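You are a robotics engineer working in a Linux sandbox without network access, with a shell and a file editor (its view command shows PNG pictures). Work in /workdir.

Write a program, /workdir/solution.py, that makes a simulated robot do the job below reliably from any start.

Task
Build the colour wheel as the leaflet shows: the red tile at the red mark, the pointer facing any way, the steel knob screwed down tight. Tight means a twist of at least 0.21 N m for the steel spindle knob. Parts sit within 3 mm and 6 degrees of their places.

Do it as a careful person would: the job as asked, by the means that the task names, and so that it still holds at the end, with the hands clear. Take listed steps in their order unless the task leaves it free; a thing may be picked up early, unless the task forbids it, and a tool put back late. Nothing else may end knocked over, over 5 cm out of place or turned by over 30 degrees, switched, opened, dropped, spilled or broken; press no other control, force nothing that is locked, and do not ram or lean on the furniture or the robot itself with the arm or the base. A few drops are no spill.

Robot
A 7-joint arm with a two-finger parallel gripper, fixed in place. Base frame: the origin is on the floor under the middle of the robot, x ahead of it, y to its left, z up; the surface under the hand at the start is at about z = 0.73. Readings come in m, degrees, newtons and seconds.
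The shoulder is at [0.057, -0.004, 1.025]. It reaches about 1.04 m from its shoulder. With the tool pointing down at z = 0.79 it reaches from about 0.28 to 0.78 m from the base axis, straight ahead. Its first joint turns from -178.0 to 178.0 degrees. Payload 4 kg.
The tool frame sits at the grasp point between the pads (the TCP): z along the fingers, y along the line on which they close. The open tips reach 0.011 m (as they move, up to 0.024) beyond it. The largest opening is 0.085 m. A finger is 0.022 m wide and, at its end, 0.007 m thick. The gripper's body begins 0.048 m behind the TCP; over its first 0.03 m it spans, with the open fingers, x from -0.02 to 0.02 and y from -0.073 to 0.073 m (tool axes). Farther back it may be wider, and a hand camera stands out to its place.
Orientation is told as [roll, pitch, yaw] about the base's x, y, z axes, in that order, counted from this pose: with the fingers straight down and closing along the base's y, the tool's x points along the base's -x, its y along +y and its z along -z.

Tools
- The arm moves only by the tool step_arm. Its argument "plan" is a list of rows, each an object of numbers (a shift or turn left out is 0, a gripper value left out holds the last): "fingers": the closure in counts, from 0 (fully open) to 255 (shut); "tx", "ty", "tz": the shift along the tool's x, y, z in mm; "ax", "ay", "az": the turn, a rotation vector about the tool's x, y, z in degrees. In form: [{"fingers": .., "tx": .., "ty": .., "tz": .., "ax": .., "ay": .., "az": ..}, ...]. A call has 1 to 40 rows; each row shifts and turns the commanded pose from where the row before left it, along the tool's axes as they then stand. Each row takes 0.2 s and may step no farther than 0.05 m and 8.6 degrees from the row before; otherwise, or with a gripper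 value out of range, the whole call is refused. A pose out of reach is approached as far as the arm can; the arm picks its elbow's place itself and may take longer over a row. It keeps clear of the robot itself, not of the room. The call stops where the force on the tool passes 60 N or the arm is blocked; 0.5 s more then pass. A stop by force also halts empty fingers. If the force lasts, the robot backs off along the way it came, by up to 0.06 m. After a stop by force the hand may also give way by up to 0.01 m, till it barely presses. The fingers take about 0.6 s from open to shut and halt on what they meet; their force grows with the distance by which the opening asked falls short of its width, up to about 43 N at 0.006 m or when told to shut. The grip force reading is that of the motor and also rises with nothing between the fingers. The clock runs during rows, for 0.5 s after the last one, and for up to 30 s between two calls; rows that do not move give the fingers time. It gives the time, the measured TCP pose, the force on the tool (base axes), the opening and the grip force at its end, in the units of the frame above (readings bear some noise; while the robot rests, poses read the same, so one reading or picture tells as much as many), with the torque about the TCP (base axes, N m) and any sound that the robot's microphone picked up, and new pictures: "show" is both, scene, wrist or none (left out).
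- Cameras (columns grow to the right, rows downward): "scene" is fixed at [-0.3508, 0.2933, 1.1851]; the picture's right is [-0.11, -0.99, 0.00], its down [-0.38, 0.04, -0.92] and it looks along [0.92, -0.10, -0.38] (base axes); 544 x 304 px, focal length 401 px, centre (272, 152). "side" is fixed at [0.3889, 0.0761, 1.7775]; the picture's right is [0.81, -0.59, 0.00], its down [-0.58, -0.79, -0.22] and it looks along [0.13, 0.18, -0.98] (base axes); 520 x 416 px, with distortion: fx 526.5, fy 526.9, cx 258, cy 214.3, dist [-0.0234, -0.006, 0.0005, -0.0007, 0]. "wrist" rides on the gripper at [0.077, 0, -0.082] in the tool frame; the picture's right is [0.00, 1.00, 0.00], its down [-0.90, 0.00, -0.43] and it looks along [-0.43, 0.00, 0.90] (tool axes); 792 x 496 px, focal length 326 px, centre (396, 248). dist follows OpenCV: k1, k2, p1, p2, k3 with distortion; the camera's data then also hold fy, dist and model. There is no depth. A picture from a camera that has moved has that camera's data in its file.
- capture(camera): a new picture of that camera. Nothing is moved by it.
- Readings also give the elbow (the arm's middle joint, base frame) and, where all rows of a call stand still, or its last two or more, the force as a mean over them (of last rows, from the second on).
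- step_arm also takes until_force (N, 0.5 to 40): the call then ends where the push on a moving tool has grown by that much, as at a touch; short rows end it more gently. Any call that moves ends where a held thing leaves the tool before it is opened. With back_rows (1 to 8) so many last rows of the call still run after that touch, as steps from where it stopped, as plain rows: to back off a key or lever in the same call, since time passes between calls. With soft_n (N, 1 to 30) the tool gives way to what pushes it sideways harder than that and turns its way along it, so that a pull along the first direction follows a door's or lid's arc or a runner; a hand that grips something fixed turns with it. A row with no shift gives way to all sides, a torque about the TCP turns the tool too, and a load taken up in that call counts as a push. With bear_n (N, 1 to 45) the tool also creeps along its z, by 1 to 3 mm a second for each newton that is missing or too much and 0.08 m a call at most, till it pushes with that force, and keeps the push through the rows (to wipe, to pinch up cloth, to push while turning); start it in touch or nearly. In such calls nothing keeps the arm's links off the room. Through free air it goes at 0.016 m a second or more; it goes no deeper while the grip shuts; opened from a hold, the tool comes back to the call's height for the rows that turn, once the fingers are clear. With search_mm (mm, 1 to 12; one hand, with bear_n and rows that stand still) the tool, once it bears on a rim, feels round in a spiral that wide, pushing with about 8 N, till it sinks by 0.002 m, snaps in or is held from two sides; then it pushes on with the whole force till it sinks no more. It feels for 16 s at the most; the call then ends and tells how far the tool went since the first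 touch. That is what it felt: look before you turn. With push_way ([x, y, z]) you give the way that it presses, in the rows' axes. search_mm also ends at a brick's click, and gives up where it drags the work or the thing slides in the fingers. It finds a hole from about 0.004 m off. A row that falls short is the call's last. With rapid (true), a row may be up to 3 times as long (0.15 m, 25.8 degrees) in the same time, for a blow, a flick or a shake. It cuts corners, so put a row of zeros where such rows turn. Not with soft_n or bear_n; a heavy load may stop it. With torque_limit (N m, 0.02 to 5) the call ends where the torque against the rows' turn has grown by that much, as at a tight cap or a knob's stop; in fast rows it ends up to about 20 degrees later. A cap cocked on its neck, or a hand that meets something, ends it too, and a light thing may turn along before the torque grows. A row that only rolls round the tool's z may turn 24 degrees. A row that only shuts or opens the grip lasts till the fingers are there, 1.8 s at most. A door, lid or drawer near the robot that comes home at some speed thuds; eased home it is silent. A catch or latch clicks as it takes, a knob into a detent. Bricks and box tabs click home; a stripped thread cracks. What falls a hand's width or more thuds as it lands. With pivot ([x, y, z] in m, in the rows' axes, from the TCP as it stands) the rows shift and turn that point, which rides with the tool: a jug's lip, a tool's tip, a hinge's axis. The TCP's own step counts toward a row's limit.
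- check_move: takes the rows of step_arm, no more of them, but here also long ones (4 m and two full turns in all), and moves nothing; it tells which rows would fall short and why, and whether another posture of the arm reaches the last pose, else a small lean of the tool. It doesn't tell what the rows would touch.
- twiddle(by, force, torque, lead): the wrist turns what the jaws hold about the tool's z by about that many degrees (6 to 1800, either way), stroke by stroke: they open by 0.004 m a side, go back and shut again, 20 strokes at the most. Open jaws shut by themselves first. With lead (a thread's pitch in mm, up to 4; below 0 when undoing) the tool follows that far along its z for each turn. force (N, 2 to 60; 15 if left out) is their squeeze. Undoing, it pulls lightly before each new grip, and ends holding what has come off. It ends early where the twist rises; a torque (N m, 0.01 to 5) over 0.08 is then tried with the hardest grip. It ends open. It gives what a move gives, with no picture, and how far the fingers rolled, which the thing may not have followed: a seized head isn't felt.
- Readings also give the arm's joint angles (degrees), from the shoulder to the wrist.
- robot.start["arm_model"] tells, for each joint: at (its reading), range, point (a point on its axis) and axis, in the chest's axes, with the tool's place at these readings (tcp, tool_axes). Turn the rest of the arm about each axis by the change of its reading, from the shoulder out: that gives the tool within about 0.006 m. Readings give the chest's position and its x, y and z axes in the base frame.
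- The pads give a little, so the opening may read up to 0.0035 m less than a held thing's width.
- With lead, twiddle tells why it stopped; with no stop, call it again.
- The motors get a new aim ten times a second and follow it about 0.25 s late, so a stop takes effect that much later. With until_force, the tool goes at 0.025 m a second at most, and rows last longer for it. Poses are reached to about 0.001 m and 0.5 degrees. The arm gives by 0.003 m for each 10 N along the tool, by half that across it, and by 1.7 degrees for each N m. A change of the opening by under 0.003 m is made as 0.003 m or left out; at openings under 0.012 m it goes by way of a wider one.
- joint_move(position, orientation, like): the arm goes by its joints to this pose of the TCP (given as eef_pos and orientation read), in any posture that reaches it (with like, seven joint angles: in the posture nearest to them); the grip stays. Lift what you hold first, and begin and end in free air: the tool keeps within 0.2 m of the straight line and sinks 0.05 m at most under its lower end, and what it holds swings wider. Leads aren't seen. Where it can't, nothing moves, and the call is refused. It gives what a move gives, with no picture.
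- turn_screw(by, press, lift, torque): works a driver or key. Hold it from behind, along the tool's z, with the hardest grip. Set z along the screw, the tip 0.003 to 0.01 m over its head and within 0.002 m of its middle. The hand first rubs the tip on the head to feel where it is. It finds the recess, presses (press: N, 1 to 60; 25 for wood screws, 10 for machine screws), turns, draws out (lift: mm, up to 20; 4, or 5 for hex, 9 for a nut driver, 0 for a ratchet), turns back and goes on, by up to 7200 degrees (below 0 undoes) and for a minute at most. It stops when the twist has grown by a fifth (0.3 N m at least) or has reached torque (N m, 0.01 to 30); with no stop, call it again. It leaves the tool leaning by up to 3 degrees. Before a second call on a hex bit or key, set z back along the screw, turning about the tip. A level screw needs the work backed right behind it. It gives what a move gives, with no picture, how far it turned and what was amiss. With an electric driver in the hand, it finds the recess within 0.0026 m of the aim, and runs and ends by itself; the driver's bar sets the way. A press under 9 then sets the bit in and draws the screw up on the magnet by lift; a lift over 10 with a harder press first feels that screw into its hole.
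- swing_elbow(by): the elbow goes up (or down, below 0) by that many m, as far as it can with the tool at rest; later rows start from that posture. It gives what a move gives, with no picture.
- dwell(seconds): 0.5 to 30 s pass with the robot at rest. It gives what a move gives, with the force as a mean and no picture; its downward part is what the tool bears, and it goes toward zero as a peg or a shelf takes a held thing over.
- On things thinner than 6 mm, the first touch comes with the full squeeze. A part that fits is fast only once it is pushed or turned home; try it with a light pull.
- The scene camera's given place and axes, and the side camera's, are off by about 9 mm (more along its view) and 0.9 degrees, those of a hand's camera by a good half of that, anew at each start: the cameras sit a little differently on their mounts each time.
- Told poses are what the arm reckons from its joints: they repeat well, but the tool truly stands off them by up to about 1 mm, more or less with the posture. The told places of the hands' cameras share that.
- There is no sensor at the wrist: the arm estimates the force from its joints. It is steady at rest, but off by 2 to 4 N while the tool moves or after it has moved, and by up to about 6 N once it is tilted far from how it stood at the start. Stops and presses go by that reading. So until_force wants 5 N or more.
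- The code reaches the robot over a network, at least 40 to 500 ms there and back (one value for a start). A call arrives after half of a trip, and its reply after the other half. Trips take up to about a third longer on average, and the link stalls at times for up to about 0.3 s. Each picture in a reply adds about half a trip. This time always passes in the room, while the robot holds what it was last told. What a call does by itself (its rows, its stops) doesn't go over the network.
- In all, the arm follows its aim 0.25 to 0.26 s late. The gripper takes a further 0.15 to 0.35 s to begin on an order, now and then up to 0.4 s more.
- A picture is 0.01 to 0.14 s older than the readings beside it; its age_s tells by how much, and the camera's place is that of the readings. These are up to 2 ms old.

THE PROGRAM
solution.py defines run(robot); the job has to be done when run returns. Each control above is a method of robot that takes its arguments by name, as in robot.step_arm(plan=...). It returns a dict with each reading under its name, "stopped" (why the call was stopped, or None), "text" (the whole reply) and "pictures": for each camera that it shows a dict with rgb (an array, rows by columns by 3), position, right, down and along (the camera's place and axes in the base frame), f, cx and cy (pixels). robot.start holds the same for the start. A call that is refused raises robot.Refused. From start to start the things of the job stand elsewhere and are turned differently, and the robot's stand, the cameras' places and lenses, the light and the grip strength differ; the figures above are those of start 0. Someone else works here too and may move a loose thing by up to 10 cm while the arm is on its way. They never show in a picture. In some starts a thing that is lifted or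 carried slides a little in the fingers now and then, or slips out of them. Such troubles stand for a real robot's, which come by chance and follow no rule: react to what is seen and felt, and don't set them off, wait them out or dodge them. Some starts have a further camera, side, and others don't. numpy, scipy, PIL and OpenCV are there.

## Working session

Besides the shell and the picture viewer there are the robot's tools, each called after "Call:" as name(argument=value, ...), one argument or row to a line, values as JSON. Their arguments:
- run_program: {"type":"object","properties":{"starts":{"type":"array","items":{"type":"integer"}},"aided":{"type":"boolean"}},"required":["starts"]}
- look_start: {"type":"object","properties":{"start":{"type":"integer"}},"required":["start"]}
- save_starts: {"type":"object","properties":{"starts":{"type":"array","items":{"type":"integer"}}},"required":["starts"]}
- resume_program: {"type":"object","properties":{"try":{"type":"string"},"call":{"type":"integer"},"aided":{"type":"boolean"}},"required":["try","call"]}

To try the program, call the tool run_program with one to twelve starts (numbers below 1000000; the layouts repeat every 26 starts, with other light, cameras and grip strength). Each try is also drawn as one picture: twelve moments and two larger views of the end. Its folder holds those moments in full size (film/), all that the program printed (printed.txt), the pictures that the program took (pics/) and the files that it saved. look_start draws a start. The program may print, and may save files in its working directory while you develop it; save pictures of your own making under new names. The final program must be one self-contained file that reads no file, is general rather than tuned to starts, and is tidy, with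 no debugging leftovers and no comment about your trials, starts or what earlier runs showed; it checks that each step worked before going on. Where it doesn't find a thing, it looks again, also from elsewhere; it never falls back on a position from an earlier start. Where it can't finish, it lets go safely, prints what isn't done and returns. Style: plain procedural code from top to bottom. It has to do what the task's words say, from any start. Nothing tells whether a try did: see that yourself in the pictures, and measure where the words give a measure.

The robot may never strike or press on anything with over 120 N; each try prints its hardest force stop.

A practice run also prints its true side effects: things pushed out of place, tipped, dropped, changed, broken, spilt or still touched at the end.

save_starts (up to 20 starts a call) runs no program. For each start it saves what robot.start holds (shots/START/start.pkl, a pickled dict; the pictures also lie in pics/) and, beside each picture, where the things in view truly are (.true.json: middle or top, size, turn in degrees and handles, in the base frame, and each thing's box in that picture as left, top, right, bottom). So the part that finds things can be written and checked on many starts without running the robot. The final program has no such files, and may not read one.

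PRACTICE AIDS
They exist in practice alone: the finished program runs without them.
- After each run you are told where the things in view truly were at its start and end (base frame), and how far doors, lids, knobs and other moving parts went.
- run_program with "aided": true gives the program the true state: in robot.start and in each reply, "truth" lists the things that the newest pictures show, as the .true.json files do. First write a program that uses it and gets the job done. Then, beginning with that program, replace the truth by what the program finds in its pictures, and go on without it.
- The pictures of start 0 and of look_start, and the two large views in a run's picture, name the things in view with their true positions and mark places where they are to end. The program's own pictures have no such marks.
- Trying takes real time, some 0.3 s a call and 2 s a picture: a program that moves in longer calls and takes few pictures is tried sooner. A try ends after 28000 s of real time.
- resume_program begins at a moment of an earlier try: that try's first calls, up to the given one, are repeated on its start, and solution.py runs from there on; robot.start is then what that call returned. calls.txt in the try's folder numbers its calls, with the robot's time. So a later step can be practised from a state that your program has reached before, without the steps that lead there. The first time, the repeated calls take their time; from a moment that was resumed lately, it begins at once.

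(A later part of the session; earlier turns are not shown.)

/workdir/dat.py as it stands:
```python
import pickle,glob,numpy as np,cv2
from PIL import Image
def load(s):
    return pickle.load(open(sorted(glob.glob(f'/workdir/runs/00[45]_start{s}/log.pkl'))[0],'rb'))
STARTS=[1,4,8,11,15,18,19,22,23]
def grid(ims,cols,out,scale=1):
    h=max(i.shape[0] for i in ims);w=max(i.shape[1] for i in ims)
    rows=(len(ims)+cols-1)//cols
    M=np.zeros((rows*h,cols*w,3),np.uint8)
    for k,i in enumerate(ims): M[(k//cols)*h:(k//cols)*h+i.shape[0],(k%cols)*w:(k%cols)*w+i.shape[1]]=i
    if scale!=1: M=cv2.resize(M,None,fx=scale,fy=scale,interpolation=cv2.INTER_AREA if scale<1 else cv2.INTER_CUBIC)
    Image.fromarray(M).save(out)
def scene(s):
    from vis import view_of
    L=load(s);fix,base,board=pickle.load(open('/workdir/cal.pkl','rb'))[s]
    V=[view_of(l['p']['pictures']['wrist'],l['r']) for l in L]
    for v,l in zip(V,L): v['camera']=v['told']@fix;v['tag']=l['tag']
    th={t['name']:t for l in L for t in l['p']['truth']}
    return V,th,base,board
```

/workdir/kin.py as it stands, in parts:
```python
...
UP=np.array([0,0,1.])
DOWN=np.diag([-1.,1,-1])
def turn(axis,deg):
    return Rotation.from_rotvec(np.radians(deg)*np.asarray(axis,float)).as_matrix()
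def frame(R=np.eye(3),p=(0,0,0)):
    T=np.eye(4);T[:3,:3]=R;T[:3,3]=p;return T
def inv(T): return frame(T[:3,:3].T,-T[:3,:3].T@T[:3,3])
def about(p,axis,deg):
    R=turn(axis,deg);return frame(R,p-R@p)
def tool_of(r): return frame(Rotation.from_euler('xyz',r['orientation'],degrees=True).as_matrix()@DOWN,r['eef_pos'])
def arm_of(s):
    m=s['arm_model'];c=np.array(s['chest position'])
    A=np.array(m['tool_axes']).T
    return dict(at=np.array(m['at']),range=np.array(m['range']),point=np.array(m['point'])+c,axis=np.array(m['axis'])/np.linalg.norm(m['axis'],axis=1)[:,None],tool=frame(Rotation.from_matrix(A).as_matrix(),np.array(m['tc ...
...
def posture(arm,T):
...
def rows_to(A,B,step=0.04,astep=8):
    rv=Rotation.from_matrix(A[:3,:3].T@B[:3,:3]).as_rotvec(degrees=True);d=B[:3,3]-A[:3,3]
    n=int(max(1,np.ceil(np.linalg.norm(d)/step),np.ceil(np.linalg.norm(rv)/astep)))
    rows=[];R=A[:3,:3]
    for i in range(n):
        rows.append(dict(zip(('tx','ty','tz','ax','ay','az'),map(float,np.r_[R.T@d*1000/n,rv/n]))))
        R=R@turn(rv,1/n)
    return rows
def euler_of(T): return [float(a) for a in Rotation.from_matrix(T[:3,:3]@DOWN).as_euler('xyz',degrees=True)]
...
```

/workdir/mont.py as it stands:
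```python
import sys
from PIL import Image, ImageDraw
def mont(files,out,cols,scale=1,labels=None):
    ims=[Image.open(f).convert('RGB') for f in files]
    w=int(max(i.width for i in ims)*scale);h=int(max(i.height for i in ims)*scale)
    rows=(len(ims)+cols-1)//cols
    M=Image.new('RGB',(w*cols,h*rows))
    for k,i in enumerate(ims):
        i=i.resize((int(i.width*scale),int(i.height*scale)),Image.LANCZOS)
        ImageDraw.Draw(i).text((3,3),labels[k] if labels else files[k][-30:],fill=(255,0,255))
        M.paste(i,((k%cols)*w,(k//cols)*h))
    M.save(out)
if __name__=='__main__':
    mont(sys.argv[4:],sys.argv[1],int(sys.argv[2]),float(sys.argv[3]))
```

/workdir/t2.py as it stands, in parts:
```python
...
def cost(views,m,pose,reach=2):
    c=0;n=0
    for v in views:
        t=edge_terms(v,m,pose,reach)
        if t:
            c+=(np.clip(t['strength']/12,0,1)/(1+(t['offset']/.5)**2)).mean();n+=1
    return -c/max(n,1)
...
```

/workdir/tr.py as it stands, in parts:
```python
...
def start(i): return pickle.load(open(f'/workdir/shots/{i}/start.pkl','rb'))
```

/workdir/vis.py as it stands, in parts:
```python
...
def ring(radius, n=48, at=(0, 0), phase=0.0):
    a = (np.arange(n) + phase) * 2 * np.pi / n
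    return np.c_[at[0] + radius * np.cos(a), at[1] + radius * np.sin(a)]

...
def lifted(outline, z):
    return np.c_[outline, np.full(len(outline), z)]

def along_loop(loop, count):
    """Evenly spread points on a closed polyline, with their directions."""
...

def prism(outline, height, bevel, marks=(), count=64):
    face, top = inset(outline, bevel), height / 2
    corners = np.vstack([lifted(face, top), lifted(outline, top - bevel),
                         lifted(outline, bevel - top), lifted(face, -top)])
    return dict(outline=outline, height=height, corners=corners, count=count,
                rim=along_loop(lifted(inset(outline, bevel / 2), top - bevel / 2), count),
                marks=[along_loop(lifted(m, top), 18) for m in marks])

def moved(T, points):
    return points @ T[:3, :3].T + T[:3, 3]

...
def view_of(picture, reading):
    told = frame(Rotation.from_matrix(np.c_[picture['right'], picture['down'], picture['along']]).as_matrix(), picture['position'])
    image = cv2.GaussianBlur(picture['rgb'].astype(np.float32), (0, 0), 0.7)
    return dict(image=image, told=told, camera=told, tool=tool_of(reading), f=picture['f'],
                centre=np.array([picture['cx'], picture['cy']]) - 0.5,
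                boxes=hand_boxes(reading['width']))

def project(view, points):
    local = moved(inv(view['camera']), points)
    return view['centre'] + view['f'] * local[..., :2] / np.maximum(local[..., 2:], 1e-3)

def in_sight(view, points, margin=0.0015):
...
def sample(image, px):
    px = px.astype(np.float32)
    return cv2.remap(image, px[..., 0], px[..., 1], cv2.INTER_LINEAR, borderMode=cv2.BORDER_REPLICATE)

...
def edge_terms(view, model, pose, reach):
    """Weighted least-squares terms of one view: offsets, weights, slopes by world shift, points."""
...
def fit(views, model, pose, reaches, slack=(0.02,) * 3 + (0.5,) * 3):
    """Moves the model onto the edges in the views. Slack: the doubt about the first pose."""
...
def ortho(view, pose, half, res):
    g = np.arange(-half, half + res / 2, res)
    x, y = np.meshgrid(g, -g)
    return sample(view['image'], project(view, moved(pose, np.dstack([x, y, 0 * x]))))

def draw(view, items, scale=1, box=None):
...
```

View /workdir/v/a.png

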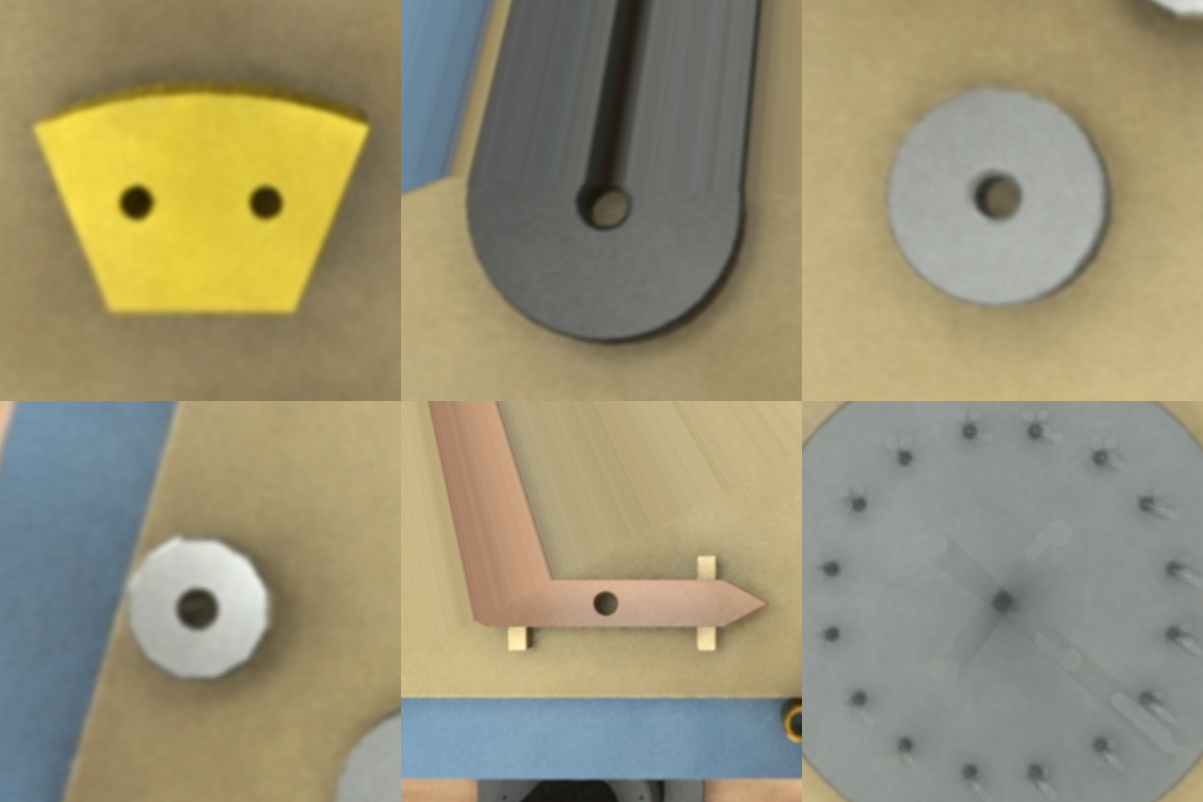

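```bash
cd /workdir; cat > t4.py <<'E'
from dat import *; from vis import *; from t2 import cost
from scipy.optimize import minimize
np.set_printoptions(suppress=True,linewidth=150)
def tile(p):
    ri,ro,gap,b,hr,hy=p/1000
    half=np.radians(22.5); a=half-np.arcsin(gap/ro); an=np.linspace(-a,a,9)
    xi=ri*np.tan(half)-gap/np.cos(half)
    o=np.vstack([[[-xi,ri],[xi,ri]],np.c_[-ro*np.sin(an),ro*np.cos(an)]])-[0,.068]
    return prism(o,.016,abs(b)+1e-5,[ring(hr,24,(s*.013,hy)) for s in (-1,1)],count=80)
def disc(h):
    return lambda p: prism(ring(p[0]/1000),h,abs(p[1])/1000+1e-5,[ring(p[2]/1000,24)])
def knob(p): return prism(ring(p[0]/1000,12,phase=0),.016,abs(p[1])/1000+1e-5,[ring(p[2]/1000,24)])
def pointer(p):
    l,s,w,b,hr=p/1000
    return prism(np.array([[l,0],[s,w],[-s,w],[-l,0],[-s,-w],[s,-w]]),.009,abs(b)+1e-5,[ring(hr,24)],count=100)
S={s:scene(s) for s in STARTS}
for key,mk,p in [('tile',tile,[46,90,.5,.5,3.2,0]),('black',disc(.012),[27,.7,4.7]),('grey',disc(.012),[21,.7,4.7]),('white',disc(.012),[15.5,.7,4.7]),('brass',disc(.016),[8,.7,4.7]),('knob',knob,[14.5,1,4]),('pointer',pointer,[66,47,9.5,.5,4.7])]:
    p=np.array(p,float);items=[]
    for s,(V,th,base,board) in S.items():
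        for n,t in th.items():
            if key in n and t['tilt']==0:
                c=np.array(t['centre']);c[2]+=base[2,3]-.7467
                vs=[v for v in V[1:] if in_sight(v,c+np.array([[.03,0,0],[-.03,0,0],[0,.03,0],[0,-.03,0]])).all()]
                vs.sort(key=lambda v:np.linalg.norm(v['camera'][:3,3]-c))
                if len(vs)>=3: items.append([vs[:3],frame(turn(UP,t['yaw']),c),t['yaw']])
    items=items[::max(1,len(items)//10)]
    for it in range(3):
        m=mk(p)
        for i in items:
            if key=='knob' and it==0:
                c=[fit(i[0],m,i[1]@frame(turn(UP,a)),[4,3,2,2]) for a in (0,10,20)];i[1]=min(c,key=lambda P:cost(i[0],m,P))
            i[1]=fit(i[0],m,i[1],[4,3,2,2,2])
        pv=[(v,fit([v],m,i[1],[2,2],[.001]*3+[1e-4]*3)) for i in items for v in i[0]]
        def f(p): m=mk(p);return np.mean([cost([v],m,P) for v,P in pv])
        r=minimize(f,p,method='Nelder-Mead',options=dict(initial_simplex=np.vstack([p,p+np.eye(len(p))*.4]),maxfev=25*len(p)));p=r.x
    print(key,p.round(2),round(r.fun,3),'tilt',np.round([np.degrees(np.arccos(i[1][2,2])) for i in items],1))
E
time python3 t4.py
```

```text
tile [45.98 90.01  0.51  0.53  3.18 -0.01] -0.769 tilt [0.2 0.6 0.4 0.8 1.1 0.8 0.8 0.4 0.9 0.7 1.3 0.3]
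black [27.45  1.25  4.82] -0.608 tilt [2.2 3.2 3.2 2.2 3.2 3. ]
grey [21.35  0.81  4.37] -0.542 tilt [3.2 4.9 4.5 4.6 3.6 4.  4.3]
white [16.08  0.97  4.31] -0.64 tilt [2.  3.4 3.5 4.1]
brass [7.81 0.68 5.34] -0.635 tilt [1.4 2.6 0.9 1.9 1.3 2.1]
knob [14.11 -0.05  4.12] -0.644 tilt [0.9 3.6 0.6 2.8 0.8 1.3 5.6]
pointer [65.77 48.01  9.47  0.31  4.64] -0.697 tilt [0.8 0.3 1.5 2.5 9.3 0.3 0.5 0.3 3. ]
real	0m28.022s
user	0m27.472s
sys	0m0.635s
```

```bash
cd /workdir; cat > models.py <<'E'
from vis import *
def tile_outline():
    arc = np.radians(np.linspace(-22.2, 22.2, 9))
    return np.vstack([[[-.0185, .046], [.0185, .046]], .09 * np.c_[-np.sin(arc), np.cos(arc)]]) - [0, .068]
BASE=prism(ring(.1021,96),.0155,.0018,[np.array([[.0823,0],[.0996,-.0126],[.0996,.0126]])],count=160)
BOARD=prism(np.array([[.1697,-.2897],[.1697,.2897],[-.1697,.2897],[-.1697,-.2897]]),.009,.0005,count=200)
TILE=prism(tile_outline(),.016,.0005,[ring(.0032,24,(s*.013,0)) for s in (-1,1)],count=80)
M=dict(black=prism(ring(.027),.012,.0006,[ring(.0046,24)]),grey=prism(ring(.021),.012,.0006,[ring(.0046,24)]),white=prism(ring(.0155),.012,.0006,[ring(.0046,24)]),
 brass=prism(ring(.008),.016,.0007,[ring(.0046,24)]),steel=prism(ring(.0145,12),.016,.001,[ring(.004,24)]),
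 wooden=prism(np.array([[.066,0],[.048,.0095],[-.048,.0095],[-.066,0],[-.048,-.0095],[.048,-.0095]]),.009,.0004,[ring(.0046,24)],count=100))
for c in 'red orange yellow green teal blue purple pink'.split(): M[c]=TILE
E
cat > t5.py <<'E'
from dat import *; from models import *
ims=[]
for s,n in [(19,'grey tone disc'),(4,'black tone disc'),(22,'steel spindle knob'),(4,'white tone disc'),(1,'brass spacer')]:
    V,th,base,board=scene(s);t=th[n];m=M[n.split()[0]]
    c=np.array(t['centre']);c[2]+=base[2,3]-.7467
    vs=[v for v in V[1:] if in_sight(v,c+np.array([[.03,0,0],[-.03,0,0],[0,.03,0],[0,-.03,0]])).all()]
    vs.sort(key=lambda v:np.linalg.norm(v['camera'][:3,3]-c));vs=vs[:3]
    P=fit(vs,m,frame(turn(UP,t['yaw']),c),[4,3,2,2,2,2],[.01]*3+[1e-3,1e-3,1])
    for v in vs:
        q=project(v,c);ims.append(draw(v,[],4,[q[0]-32,q[1]-32,q[0]+33,q[1]+33])[:256,:256]);ims.append(draw(v,[(m,P)],4,[q[0]-32,q[1]-32,q[0]+33,q[1]+33])[:256,:256])
grid(ims,6,'v/a.png')
E
python3 t5.py
```

```text
(no output)
```

View /workdir/v/a.png

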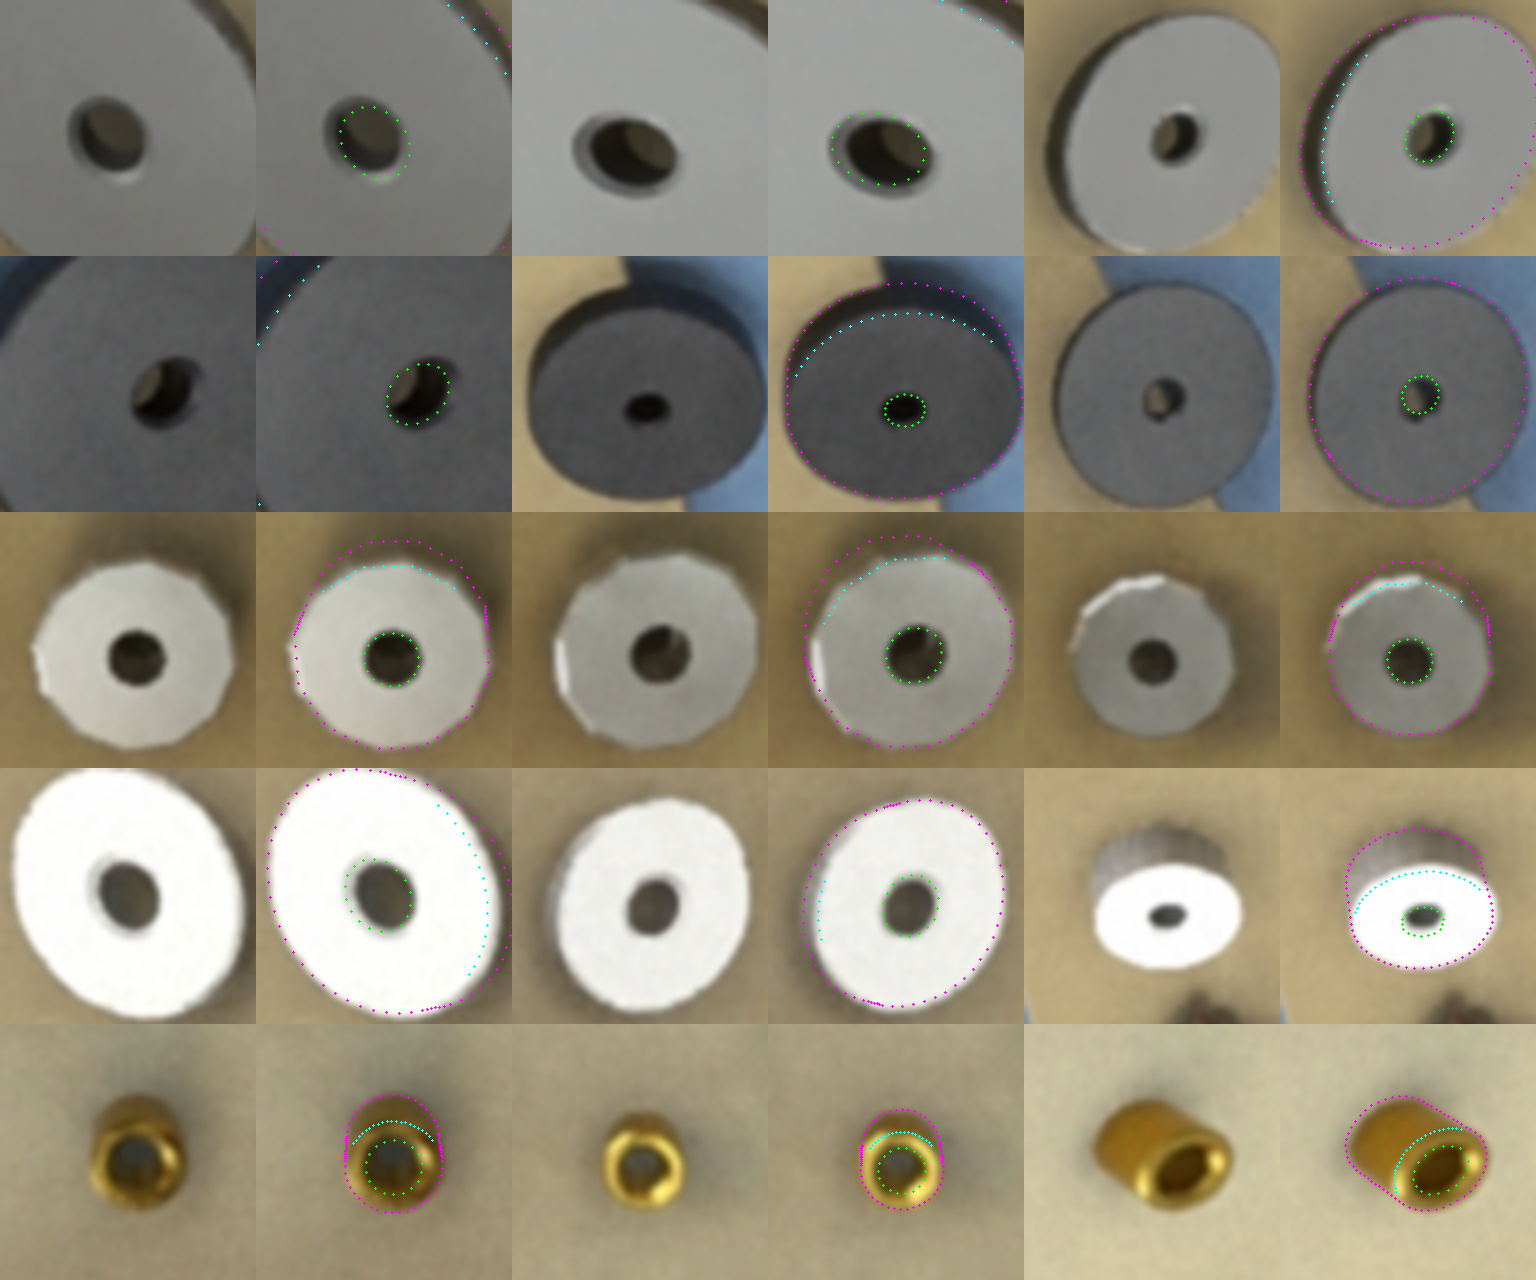

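```bash
cd /workdir; sed -i 's/def prism(outline, height, bevel, marks=(), count=64):/def prism(outline, height, bevel, marks=(), sunk=0.0, count=64):/; s/along_loop(lifted(m, top), 18)/along_loop(lifted(m, top - sunk), 18)/' vis.py
python3 - <<'E'
s=open('t4.py').read()
s=s.replace("[ring(p[2]/1000,24)])\ndef knob","[ring(p[2]/1000,24)],p[3]/1000)\ndef knob").replace("def knob(p): return prism(ring(p[0]/1000,12,phase=0),.016,abs(p[1])/1000+1e-5,[ring(p[2]/1000,24)])","knob=disc(.016)")
s=s.replace("('tile',tile,[46,90,.5,.5,3.2,0]),","").replace(".7,4.7])",".7,4.5,1.2])").replace("[14.5,1,4]","[14.2,1,4.1,0]").replace(",('pointer',pointer,[66,47,9.5,.5,4.7])","").replace("if key=='knob' and it==0","if 0")
s=s.replace("i[1]=fit(i[0],m,i[1],[4,3,2,2,2])","i[1]=fit(i[0],m,i[1],[4,3,2,2,2],[.01,.01,.0001,1e-4,1e-4,1])").replace("[.001]*3+[1e-4]*3","[.001]*2+[1e-4]*4")
s=s.replace("i[1][2,2]","fit(i[0],m,i[1],[3,2,2,2,2])[2,2]")
open('t4b.py','w').write(s)
E
python3 t4b.py
```

```text
black [27.66  0.66  5.35 -0.19] -0.664 tilt [0.4 0.5 1.5 0.7 0.7 1.6]
grey [21.45 -0.12  4.45  1.29] -0.602 tilt [1.5 0.3 1.  0.8 0.7 0.8 0.7]
white [15.99  0.6   4.2   1.46] -0.66 tilt [1.1 2.5 2.1 0.6]
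brass [ 7.85  0.85  5.38 -0.02] -0.631 tilt [0.3 1.6 0.8 1.1 1.  1.9]
knob [13.74 -0.02  4.1   0.01] -0.622 tilt [0.9 3.  0.6 2.  0.9 1.5 2.5]
```

```bash
cd /workdir; python3 - <<'E'
s=open('models.py').read()
i=s.index('M=dict');j=s.index(" wooden=")
s=s[:i]+"""M=dict(black=prism(ring(.0275),.012,.0005,[ring(.0045,24)],.0012),grey=prism(ring(.0215),.012,.0005,[ring(.0045,24)],.0012),white=prism(ring(.0159),.012,.0005,[ring(.0044,24)],.0013),
 brass=prism(ring(.0079),.016,.0008,[ring(.0053,24)]),steel=prism(ring(.014),.016,.0005,[ring(.0041,24)]),
"""+s[j:]
open('models.py','w').write(s)
E
cat > t6.py <<'E'
from dat import *; from models import *
import collections
np.set_printoptions(suppress=True,linewidth=150)
C=collections.defaultdict(list)
gx,gy=np.meshgrid(np.linspace(-.16,.16,17),np.linspace(-.28,.28,29));G=np.c_[gx.ravel(),gy.ravel(),np.full(gx.size,.0045)]
G=G[np.hypot(G[:,0]-.03,G[:,1])>.11]
for s in STARTS:
    V,th,base,board=scene(s);bb=[]
    for v in V:
        P=moved(board,G);P=P[in_sight(v,P)]
        b=np.median(sample(v['image'],project(v,P)[None])[0],0);bb.append(b)
        g=np.array([165,148,108])/b
        P=moved(base,lifted(ring(.085,24),.008));P=P[in_sight(v,P)]
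        if len(P)>12: C['base'].append(np.median(sample(v['image'],project(v,P)[None])[0],0)*g)
        P=moved(board,np.c_[np.full(20,.19),np.linspace(-.3,.3,20),np.full(20,-.0045)]);P=P[in_sight(v,P)]
        if len(P)>6: C['table'].append(np.median(sample(v['image'],project(v,P)[None])[0],0)*g)
        for n,t in th.items():
            k=n.split()[0]
            if k not in M or (t['tilt']>0 and k!='brass'): continue
            c=np.array(t['centre']);m=M[k]
            P=moved(frame(turn(UP,t['yaw']),c),lifted(along_loop(m['outline']*(.7 if k!='brass' else .8),24)[0],m['height']/2*(k!='brass')))
            if in_sight(v,P,.004).all() and np.linalg.norm(v['camera'][:3,3]-c)<.5:
                C[k].append(np.median(sample(v['image'],project(v,P)[None])[0],0)*g)
    print(s,np.min(bb,0).round(),np.max(bb,0).round())
for k,c in C.items():
    c=np.array(c,np.float32);h=cv2.cvtColor(c[None]/255,cv2.COLOR_RGB2HSV)[0]
    if k in('red',): h[:,0]=(h[:,0]+180)%360-180
    q=np.percentile(h,[1,10,50,90,99],axis=0)
    print(k.ljust(7),len(c),np.median(c,0).round(),'H',q[:,0].round(),'S',q[:,1].round(2),'V',q[:,2].round(2))
E
python3 t6.py
```

```text
1 [168. 157. 131.] [217. 206. 168.]
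4 [127. 112.  85.] [182. 161. 121.]
8 [141. 129.  98.] [188. 177. 138.]
11 [126. 108.  82.] [155. 137. 103.]
15 [178. 156. 110.] [217. 192. 140.]
18 [174. 156. 118.] [210. 190. 137.]
19 [145. 126.  94.] [185. 165. 122.]
22 [130. 110.  76.] [171. 150. 105.]
23 [174. 152. 116.] [253. 223. 173.]
base    108 [120. 125. 122.] H [ 75. 102. 160. 186. 201.] S [0.02 0.03 0.04 0.06 0.09] V [0.46 0.47 0.49 0.52 0.54]
table   120 [103. 131. 152.] H [195. 201. 205. 208. 209.] S [0.24 0.28 0.32 0.35 0.37] V [0.51 0.56 0.59 0.64 0.7 ]
yellow  49 [233. 229.  92.] H [51. 53. 55. 63. 71.] S [0.14 0.43 0.63 0.73 0.81] V [0.7  0.79 0.92 1.05 1.08]
wooden  53 [153. 115.  88.] H [24. 24. 26. 28. 30.] S [0.27 0.3  0.43 0.52 0.55] V [0.49 0.56 0.6  0.63 0.66]
red     56 [218.  65.  54.] H [3. 3. 4. 5. 7.] S [0.56 0.62 0.75 0.78 0.79] V [0.68 0.77 0.86 0.9  0.94]
pink    67 [228. 117. 179.] H [302. 318. 329. 332. 333.] S [0.19 0.39 0.49 0.54 0.56] V [0.69 0.78 0.9  0.98 1.  ]
black   28 [78. 79. 76.] H [ 58.  70. 102. 130. 169.] S [0.02 0.02 0.04 0.05 0.07] V [0.25 0.28 0.31 0.39 0.45]
orange  63 [232. 142.  61.] H [23. 25. 27. 34. 56.] S [0.33 0.58 0.74 0.82 0.84] V [0.66 0.78 0.91 1.05 1.09]
green   49 [ 87. 179.  61.] H [ 93. 104. 107. 108. 109.] S [0.44 0.58 0.65 0.67 0.68] V [0.57 0.64 0.7  0.73 0.8 ]
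teal    24 [ 43. 162. 155.] H [170. 173. 176. 178. 179.] S [0.62 0.66 0.73 0.77 0.78] V [0.55 0.58 0.63 0.68 0.72]
purple  69 [118.  71. 160.] H [268. 269. 272. 275. 277.] S [0.41 0.49 0.56 0.58 0.59] V [0.51 0.58 0.63 0.67 0.68]
brass   95 [108.  78.  27.] H [36. 38. 40. 49. 54.] S [0.32 0.59 0.72 0.84 0.87] V [0.24 0.28 0.42 0.55 0.85]
steel   72 [190. 185. 174.] H [ 28.  36.  54. 170. 257.] S [0.01 0.02 0.06 0.15 0.22] V [0.47 0.55 0.76 0.91 1.15]
white   35 [246. 244. 232.] H [ 34.  42.  79.  99. 127.] S [0.03 0.04 0.05 0.08 0.09] V [0.72 0.76 0.97 1.04 1.12]
grey    68 [144. 147. 142.] H [ 28.  54.  81. 126. 153.] S [0.01 0.02 0.03 0.05 0.08] V [0.53 0.55 0.58 0.62 0.65]
blue    19 [ 83. 106. 188.] H [226. 227. 228. 229. 231.] S [0.29 0.41 0.56 0.64 0.66] V [0.65 0.71 0.74 0.78 0.82]
```

```bash
cd /workdir; cat > det.py <<'E'
from models import *
COLOURS = {  # hue from, hue to, saturation from, to, value from, to
    'red': (-12, 14, .45, 1, .3, 2), 'orange': (16, 42, .5, 1, .5, 2), 'yellow': (46, 75, .45, 1, .55, 2),
    'green': (85, 145, .35, 1, .2, 2), 'teal': (160, 192, .45, 1, .2, 2), 'blue': (217, 248, .33, 1, .2, 2),
    'purple': (255, 292, .3, 1, .2, 2), 'pink': (295, 347, .25, 1, .4, 2),
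    'black': (0, 360, 0, .25, 0, .45), 'grey': (0, 360, 0, .15, .4, .72), 'white': (0, 360, 0, .16, .68, 2),
    'steel': (0, 360, 0, .2, .35, 2), 'brass': (28, 60, .52, 1, .1, 1.2), 'wooden': (10, 33, .22, .68, .25, .72)}

def balance(view, board, last):
    """Adds the view's colours, set against the board's tan, and the pixels that the hand leaves free."""
    x, y = np.meshgrid(np.linspace(-.16, .16, 17), np.linspace(-.28, .28, 29))
    spots = np.c_[x.ravel(), y.ravel(), np.full(x.size, .0045)]
    spots = moved(board, spots[np.hypot(spots[:, 0] - .03, spots[:, 1]) > .11])
    spots = spots[in_sight(view, spots)]
    tan = np.median(sample(view['image'], project(view, spots)[None])[0], 0) if len(spots) > 40 else last
    view['hsv'] = cv2.cvtColor(view['image'] * np.float32([.647, .58, .424] / tan), cv2.COLOR_RGB2HSV)
    view['free'] = np.ones(view['image'].shape[:2], np.float32)
    for box in view['boxes']:
        corners = np.array(np.meshgrid(*(box + [[-.002], [.002]]).T)).reshape(3, -1).T
        hull = cv2.convexHull(project(view, moved(view['tool'], corners)).astype(np.int32))
        cv2.fillConvexPoly(view['free'], hull, 0)
    return tan

def coloured(hsv, name):
    h0, h1, s0, s1, v0, v1 = COLOURS[name]
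    h, s, v = np.moveaxis(hsv, -1, 0)
    return ((h - h0) % 360 <= h1 - h0) & (s >= s0) & (s <= s1) & (v >= v0) & (v <= v1)

def flattened(view, image, plane, size, res):
    """The picture as it falls on a plane: columns along the plane's x, rows along its y."""
    grid = np.array([[0, 0], [size[0], 0], size, [0, size[1]]], np.float32)
    local = (inv(view['camera']) @ plane)[:3]
    K = np.array([[view['f'], 0, view['centre'][0]], [0, view['f'], view['centre'][1]], [0, 0, 1]])
    H = K @ local[:, [0, 1, 3]] @ [[res, 0, -res * size[0] / 2], [0, res, -res * size[1] / 2], [0, 0, 1]]
    flat = cv2.warpPerspective(image, H, size, flags=cv2.INTER_LINEAR | cv2.WARP_INVERSE_MAP)
    depth = H[2, 0] * np.arange(size[0]) + H[2, 1] * np.arange(size[1])[:, None] + H[2, 2]
    return flat * np.float32(depth > 0.02)[..., None]

def stencil(outline, yaw, res):
    reach = int(np.linalg.norm(outline, axis=1).max() / res) + 6
    inside = np.zeros((2 * reach + 1,) * 2, np.uint8)
    corners = outline @ turn(UP, yaw)[:2, :2].T / res + reach
    cv2.fillConvexPoly(inside, np.round(corners * 16).astype(np.int32), 1, shift=4)
    around = cv2.dilate(inside, np.ones((3, 3)), iterations=3) - inside
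    return np.float32(inside / inside.sum() - around / around.sum())

def blobs(views, name, plane, half, levels, count=3, res=0.002):
    """Level poses at which the views agree on a patch of the part's colour and shape."""
    model = M[name]
    size = (int(2 * half[0] / res), int(2 * half[1] / res))
    yaws = range(0, 360, 15) if model is TILE else range(0, 180, 10) if name == 'wooden' else [0]
    masks = [np.dstack([coloured(v['hsv'], name) * v['free'], v['free']]) for v in views]
    best, where = np.full(size[::-1], -1, np.float32), np.zeros(size[::-1], int)
    cases = [(z, yaw) for z in levels for yaw in yaws]
    for k, (z, yaw) in enumerate(cases):
        if yaw == 0:
            total = sum(flattened(v, m, plane @ frame(p=z * UP), size, res) for v, m in zip(views, masks))
            share = total[..., 0] / np.maximum(total[..., 1], 1)
        match = cv2.filter2D(share, -1, stencil(model['outline'], yaw, res), borderType=cv2.BORDER_CONSTANT)
        where[match > best], best = k, np.maximum(match, best)
    found = []
    while len(found) < count and best.max() > 0.2:
        row, col = np.unravel_index(best.argmax(), best.shape)
        z, yaw = cases[where[row, col]]
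        at = [(col - size[0] / 2) * res, (row - size[1] / 2) * res, z - model['height'] / 2]
        found.append((plane @ frame(turn(UP, yaw), at),best.max()))
        cv2.circle(best, (int(col), int(row)), 10, -1, -1)
    return found

def quality(views, name, pose):
    """0 to 1: how well the pictures bear out the part's edges, holes and colour at this pose."""
    model, scores, weights = M[name], [], []
    for view in views:
        t = edge_terms(view, model, pose, 2)
        if t and t['share'] > 0.4:
            good = np.clip(t['strength'] / 10, 0, 1) / (1 + (t['offset'] / 0.9) ** 2)
            hole = good[t['kind'] == 2]
            face = lifted(along_loop(model['outline'] * 0.72, 24)[0], model['height'] / 2)
            face = moved(pose, face * [1, 1, np.sign(moved(inv(pose), view['camera'][:3, 3])[2]) * (name != 'brass')])
            face = face[in_sight(view, face)]
            tint = coloured(sample(view['hsv'], project(view, face)[None])[0], name).mean() if len(face) else 0
            scores.append([good.mean(), hole.mean() if len(hole) else good.mean(), tint])
            weights.append(t['share'])
    if not scores:
        return 0.0
    edges, holes, tint = np.average(scores, 0, weights)
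    return (0.7 * edges + 0.3 * holes) * min(1, 0.4 + 1.2 * tint) * min(1, sum(weights) / min(len(views), 2) + 0.3)

def seeds(name, pose):
    tips = [0] if name == 'wooden' else [90] if name == 'brass' else [18] if M[name] is TILE else [32]
    ways = range(0, 180, 30) if name == 'brass' else range(0, 360, 60)
    return [pose] + [about(pose[:3, 3], turn(UP, way)[:, 0], tip) @ pose for tip in tips if tip for way in ways]

def locate(views, name, plane, half, levels=(0.018,)):
    best = (0.0, None)
    for guess,sc in blobs(views, name, plane, half, levels):
        place = guess[:3, 3]
        near = [v for v in views if in_sight(v, place[None], 0.006)[0]]
        near = sorted(near, key=lambda v: np.linalg.norm(v['camera'][:3, 3] - place))[:4]
        for seed in seeds(name, guess):
            pose = fit(near, M[name], seed, [6, 5, 4, 3, 2, 2], (0.004,) * 3 + (0.2,) * 3)
            score = quality(near, name, pose)
            if DBG is not None: DBG.append((sc,score,pose))
            if score > best[0]:
                best = (score, pose)
    return best
DBG=[]
E
cat > t7.py <<'E'
from dat import *; from det import *; import det,time
np.set_printoptions(suppress=True,linewidth=150)
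for s in STARTS:
    V,th,base,board=scene(s);tan=None;t0=time.time()
    for v in V: tan=balance(v,board,tan)
    o=[];lo=[]
    for n,t in th.items():
        k=n.split()[0]
        if k not in M: continue
        det.DBG.clear()
        sc,P=locate(V[1:9],k,board,(.28,.42))
        if P is None: o.append(f'{k} MISSING');continue
        c=np.array(t['centre']);c[2]+=base[2,3]-.7467
        e=np.linalg.norm(P[:3,3]-c)*1e3;tilt=np.degrees(np.arccos(abs(P[2,2])));dy=(np.degrees(np.arctan2(P[1,0],P[0,0]))-t['yaw']+180)%360-180
        other=max([d[1] for d in det.DBG if np.linalg.norm(d[2][:3,3]-c)>.02]+[0])
        lo.append(sc)
        if e>3 or abs(tilt-t['tilt'])>5 or (M[k] is TILE and abs(dy)>3) or other>sc-.2 or sc<.6: o.append(f'{k} q{sc:.2f}/{other:.2f} e{e:.1f} tilt{tilt:.0f}/{t["tilt"]} dy{dy:.0f}')
    print(s,round(time.time()-t0),np.round(np.median(lo),2),o)
E
python3 t7.py
```

```text
1 6 0.87 ['black q0.86/0.40 e5.3 tilt19/0 dy-49', 'grey q0.43/0.38 e5.5 tilt28/23 dy-76', 'brass q0.62/0.39 e1.7 tilt7/0 dy176']
4 6 0.87 ['blue q0.38/0.37 e8.2 tilt19/24 dy12', 'black q0.78/0.45 e6.2 tilt3/0 dy-76', 'brass q0.53/0.40 e2.5 tilt11/0 dy-149']
8 6 0.8 ['green q0.29/0.26 e2.3 tilt14/0 dy-127', 'teal q0.67/0.27 e4.1 tilt19/13 dy-4', 'black q0.81/0.16 e5.4 tilt21/0 dy92', 'brass q0.57/0.38 e4.7 tilt1/0 dy158', 'steel q0.56/0.45 e1.0 tilt10/14 dy-130']
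11 5 0.81 ['teal q0.50/0.37 e7.3 tilt16/19 dy-146', 'brass q0.60/0.60 e414.4 tilt81/90 dy-97', 'steel q0.75/0.55 e2.7 tilt3/0 dy27']
15 6 0.83 ['teal q0.86/0.39 e1.3 tilt12/13 dy-3', 'black q0.85/0.22 e4.3 tilt19/0 dy-154', 'brass q0.48/0.35 e3.9 tilt5/0 dy48', 'steel q0.64/0.53 e2.1 tilt3/0 dy-110']
18 6 0.85 ['green q0.40/0.32 e5.2 tilt16/16 dy1', 'blue q0.36/0.32 e5.8 tilt3/21 dy-0', 'black q0.84/0.00 e5.1 tilt26/0 dy23', 'white q0.70/0.65 e1.5 tilt29/30 dy-145', 'brass q0.41/0.41 e275.1 tilt88/0 dy-27']
19 6 0.89 ['orange q0.34/0.34 e583.9 tilt17/0 dy-158', 'teal q0.96/0.48 e4.5 tilt2/0 dy-0', 'white q0.55/0.26 e3.8 tilt23/23 dy-139', 'brass q0.47/0.47 e759.1 tilt82/90 dy170']
22 6 0.8 ['green q0.34/0.34 e25.5 tilt19/0 dy178', 'white q0.47/0.47 e2.1 tilt31/37 dy178', 'brass q0.48/0.42 e7.4 tilt89/0 dy17']
23 6 0.8 ['red q0.50/0.26 e3.2 tilt10/0 dy0', 'yellow q0.37/0.37 e320.0 tilt26/0 dy82', 'green q0.38/0.27 e3.4 tilt16/12 dy3', 'teal q0.92/0.52 e5.1 tilt14/14 dy-0', 'black q0.85/0.41 e3.8 tilt2/0 dy63', 'brass q0.45/0.00 e16.6 tilt83/90 dy-142', 'steel q0.46/0.46 e98.5 tilt9/44 dy122']
```

```bash
cd /workdir; cat > t8.py <<'E'
from dat import *; from det import *; import det,time
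ims=[]
for s in STARTS:
    V,th,base,board=scene(s)
    ims.append(V[0]['image'].astype(np.uint8))
grid(ims[:6],3,'v/a.png',.5)
E
python3 t8.py; python3 - <<'E'
from PIL import Image
import glob
print([ (f,Image.open(f).size) for f in sorted(glob.glob('/workdir/runs/005_start19/film/*'))[:3]])
E
python3 mont.py v/b.png 2 1 runs/003_start0/film/0{4,6,7,8}*.png
```

```text
[('/workdir/runs/005_start19/film/00_0s.png', (640, 400)), ('/workdir/runs/005_start19/film/01_13s.png', (640, 400)), ('/workdir/runs/005_start19/film/02_23s.png', (640, 400))]
```

View /workdir/v/b.png

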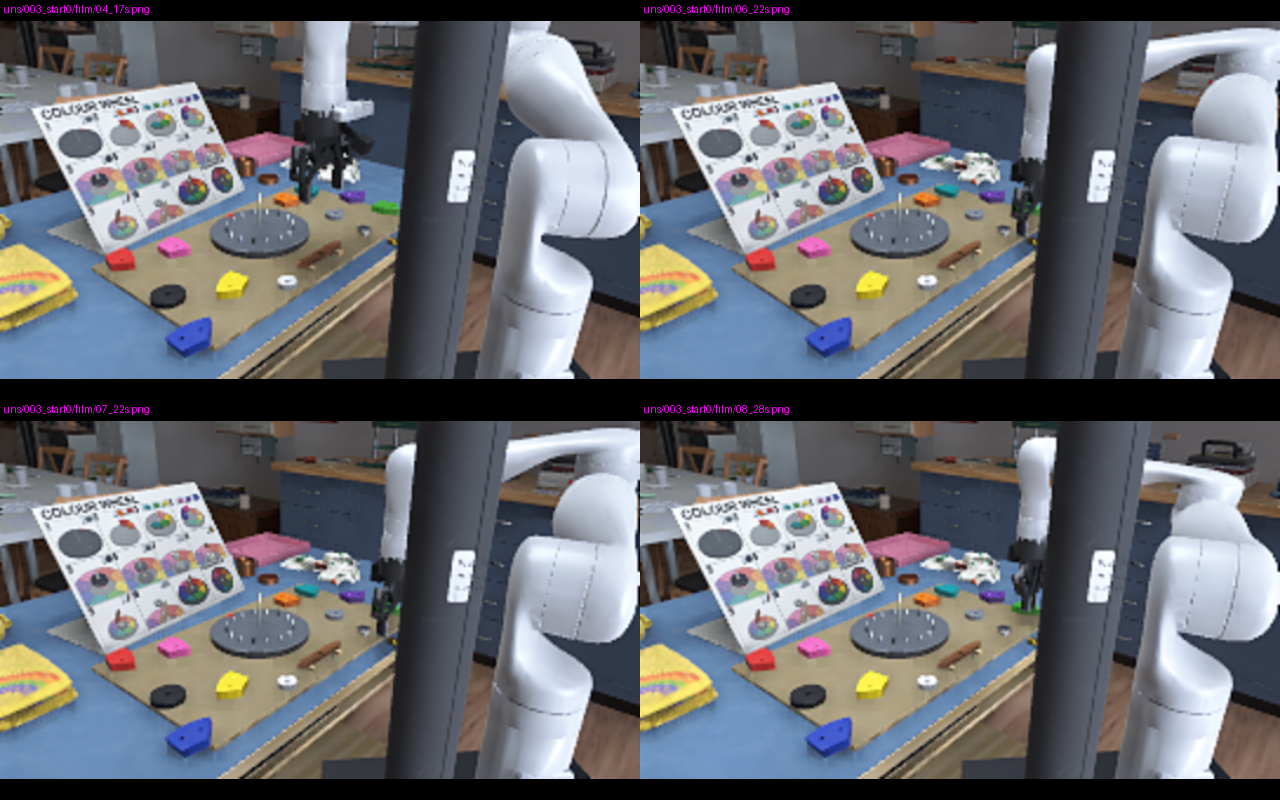

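```bash
cd /workdir; cat kin.py > solution.py; cat >> solution.py <<'E'
def run(robot):
    arm=arm_of(robot.start);log=[]
    sc=robot.start['pictures']['scene']
    c=sc['position']+.36*sc['along']
    az=np.degrees(np.arctan2(sc['along'][1],sc['along'][0]))
    def jm(T): return robot.joint_move(position=[float(x) for x in T[:3,3]],orientation=euler_of(T),like=[float(x) for x in posture(arm,T)])
    for y,fs in ((90,[0]),(180,[0,125,210])):
        r=jm(frame(turn(UP,az+y)@turn([0,1,0],22 if y==180 else 0)@turn([1,0,0],-22 if y==90 else 0)@DOWN,c-[0,0,.07]))
        for f in fs:
            r=robot.step_arm(plan=[dict(fingers=f),{}],show='scene');log.append(r)
    pickle.dump(log,open('log.pkl','wb'))
    T=frame(turn(UP,-100)@DOWN,[.55,.2,.9]);r=jm(T)
    def pr(n,r): print(n,np.round(pose_gap(T,tool_of(r))*([1e3]*3+[57.3]*3),2),r['ft_force'])
    pose_gap=lambda a,b:np.r_[b[:3, 3] - a[:3, 3], Rotation.from_matrix(b[:3, :3] @ a[:3, :3].T).as_rotvec()]
    pr('jm',r)
    for i in range(3): r=robot.step_arm(plan=rows_to(tool_of(r),T));pr('fix',r)
    for i in range(2): r=robot.step_arm(plan=[{}]);pr('zero',r)
    for i in range(4): r=robot.step_arm(plan=[dict(tz=.3)]);pr('tz.3',r)
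    for i in range(3): r=robot.step_arm(plan=[dict(tz=1.)]*10);pr('tz10',r)
    r=robot.dwell(seconds=1);pr('dwell',r)
    for i in range(3): r=robot.step_arm(plan=rows_to(tool_of(r),T));pr('fix',r)
    r=robot.step_arm(plan=[dict(tz=1.)]*10,until_force=6);pr('tz10uf',r);print(r['t'])
    r=robot.step_arm(plan=[dict(tz=10.)],until_force=6);pr('tz10uf',r);print(r['t'])
E
```

```text
(no output)
```

Call:
run_program(
  starts=[1],
)

```text
start 1: the program ran to its end; ended at 56 s after 25 calls; force stops 0; side effects: none; picture: runs/006_start1/film.png
truly, at the start (base frame, m): red wheel tile middle [0.466, 0.488, 0.747], turned 49.0 degrees; orange wheel tile middle [0.753, 0.202, 0.747], turned -138.0 degrees; yellow wheel tile middle [0.452, 0.354, 0.747], turned 47.0 degrees; green wheel tile middle [0.715, -0.016, 0.747], turned -47.0 degrees; teal wheel tile middle [0.813, 0.142, 0.747], turned 42.0 degrees; blue wheel tile middle [0.256, 0.358, 0.744], turned -123.0 degrees; purple wheel tile middle [0.772, 0.046, 0.747], turned 135.0 degrees; pink wheel tile middle [0.527, 0.428, 0.747], turned -138.0 degrees; black tone disc middle [0.378, 0.405, 0.745], turned 95.0 degrees; grey tone disc middle [0.673, -0.069, 0.744], turned 122.0 degrees; white tone disc middle [0.335, 0.221, 0.742], turned 107.0 degrees; brass spacer middle [0.624, 0.125, 0.747], turned -135.0 degrees; wooden pointer middle [0.475, 0.15, 0.75], turned -45.0 degrees; steel spindle knob middle [0.559, 0.045, 0.747], turned -152.0 degrees; colour wheel board middle [0.566, 0.241, 0.738], turned -45.0 degrees; colour wheel base middle [0.587, 0.262, 0.786], turned -45.0 degrees
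truly, at the end (base frame, m): red wheel tile middle [0.466, 0.488, 0.747], turned 49.0 degrees; orange wheel tile middle [0.753, 0.202, 0.747], turned -138.0 degrees; yellow wheel tile middle [0.452, 0.354, 0.747], turned 47.0 degrees; green wheel tile middle [0.715, -0.016, 0.747], turned -47.0 degrees; teal wheel tile middle [0.813, 0.142, 0.747], turned 42.0 degrees; blue wheel tile middle [0.256, 0.358, 0.744], turned -123.0 degrees; purple wheel tile middle [0.772, 0.046, 0.747], turned 135.0 degrees; pink wheel tile middle [0.527, 0.428, 0.747], turned -138.0 degrees; black tone disc middle [0.378, 0.405, 0.745], turned 95.0 degrees; grey tone disc middle [0.673, -0.069, 0.744], turned 122.0 degrees; white tone disc middle [0.335, 0.221, 0.742], turned 107.0 degrees; brass spacer middle [0.624, 0.125, 0.747], turned -135.0 degrees; wooden pointer middle [0.475, 0.15, 0.75], turned -45.0 degrees; steel spindle knob middle [0.559, 0.045, 0.747], turned -152.0 degrees; colour wheel base middle [0.587, 0.262, 0.786], turned -45.0 degrees; colour wheel board middle [0.566, 0.241, 0.738], turned -45.0 degrees
jm [ 0.2   0.2   0.3   0.2  -0.03 -0.1 ] [1.1, -1.4, 0.8]
fix [-0.3  -0.2  -0.5  -0.2   0.03  0.2 ] [-0.3, -1.0, 1.2]
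fix [-0.1  -0.3   0.   -0.1   0.02  0.1 ] [0.1, -0.7, 1.3]
fix [ 0.3   0.8   0.3  -0.1   0.02 -0.4 ] [-0.3, -0.6, 1.8]
zero [ 0.3   0.7   0.3  -0.1   0.02 -0.4 ] [-0.4, -0.7, 1.8]
zero [ 0.3   0.7   0.3  -0.1   0.02 -0.4 ] [-0.3, -0.7, 1.9]
tz.3 [ 0.3   0.7   0.3  -0.1   0.02 -0.4 ] [-0.4, -0.7, 1.8]
tz.3 [ 0.3   0.7   0.3  -0.1   0.02 -0.4 ] [-0.4, -0.7, 1.8]
tz.3 [ 0.1   0.6  -1.   -0.1   0.02 -0.4 ] [0.6, -1.9, 0.0]
tz.3 [ 0.2   0.6  -0.9  -0.1   0.02 -0.4 ] [0.5, -1.9, 0.1]
tz10 [ -0.4    0.6  -11.1   -0.1    0.02  -0.4 ] [2.0, 0.3, 0.3]
tz10 [-1.00e-01  2.00e-01 -2.09e+01 -1.00e-01  2.00e-02 -4.00e-01] [-0.3, 0.1, 1.0]
tz10 [ 1.0e-01  3.0e-01 -3.1e+01 -1.0e-01  2.0e-02 -4.0e-01] [1.2, -0.7, -0.4]
dwell [ 1.00e-01  4.00e-01 -3.09e+01 -1.00e-01  2.00e-02 -4.00e-01] [1.1, -0.7, -0.3]
fix [ 0.2   0.    0.    0.39 -0.07  0.2 ] [0.5, -1.2, 0.2]
fix [ 0.4   0.1   0.2  -0.1   0.02  0.1 ] [0.0, -0.2, 0.6]
fix [-0.8   0.2  -0.2  -0.1   0.02  0.1 ] [0.4, 0.9, -1.3]
tz10uf [ -0.8   -0.3  -10.6   -0.1    0.02   0.1 ] [1.5, 0.1, 1.3]
54.0
tz10uf [-4.00e-01  0.00e+00 -2.04e+01 -1.00e-01  2.00e-02  1.00e-01] [1.1, -0.9, 0.7]
55.3
```

```bash
cd /workdir; cat > t9.py <<'E'
from dat import *; from vis import *
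L=pickle.load(open('runs/006_start1/log.pkl','rb'));ims=[]
for i,r in enumerate(L):
    v=view_of(r['pictures']['scene'],r);v['image']=(255*(v['image']/255)**.6).astype(np.float32)
    A=np.c_[[1,0,0],[0,0,-1],[0,1,0]] if i==0 else np.c_[[0,1,0],[0,0,-1],[-1,0,0]]
    o=ortho(v,v['tool']@frame(A,[0,0,-.07]),.125,.0005).astype(np.uint8).copy()
    for k in range(-6,7):
        cv2.line(o,(250+40*k,0),(250+40*k,500),(0,255,255) if k==0 else (0,120,255),1)
    for z in range(-180,60,20):
        y=250+int((z+70)*2);cv2.line(o,(0,y),(500,y),(0,255,255) if z==0 else (0,120,255),1);cv2.putText(o,str(z),(0,y),0,.4,(255,255,0))
    ims.append(o)
grid(ims,2,'v/a.png',1.2)
E
python3 t9.py
```

```text
(no output)
```

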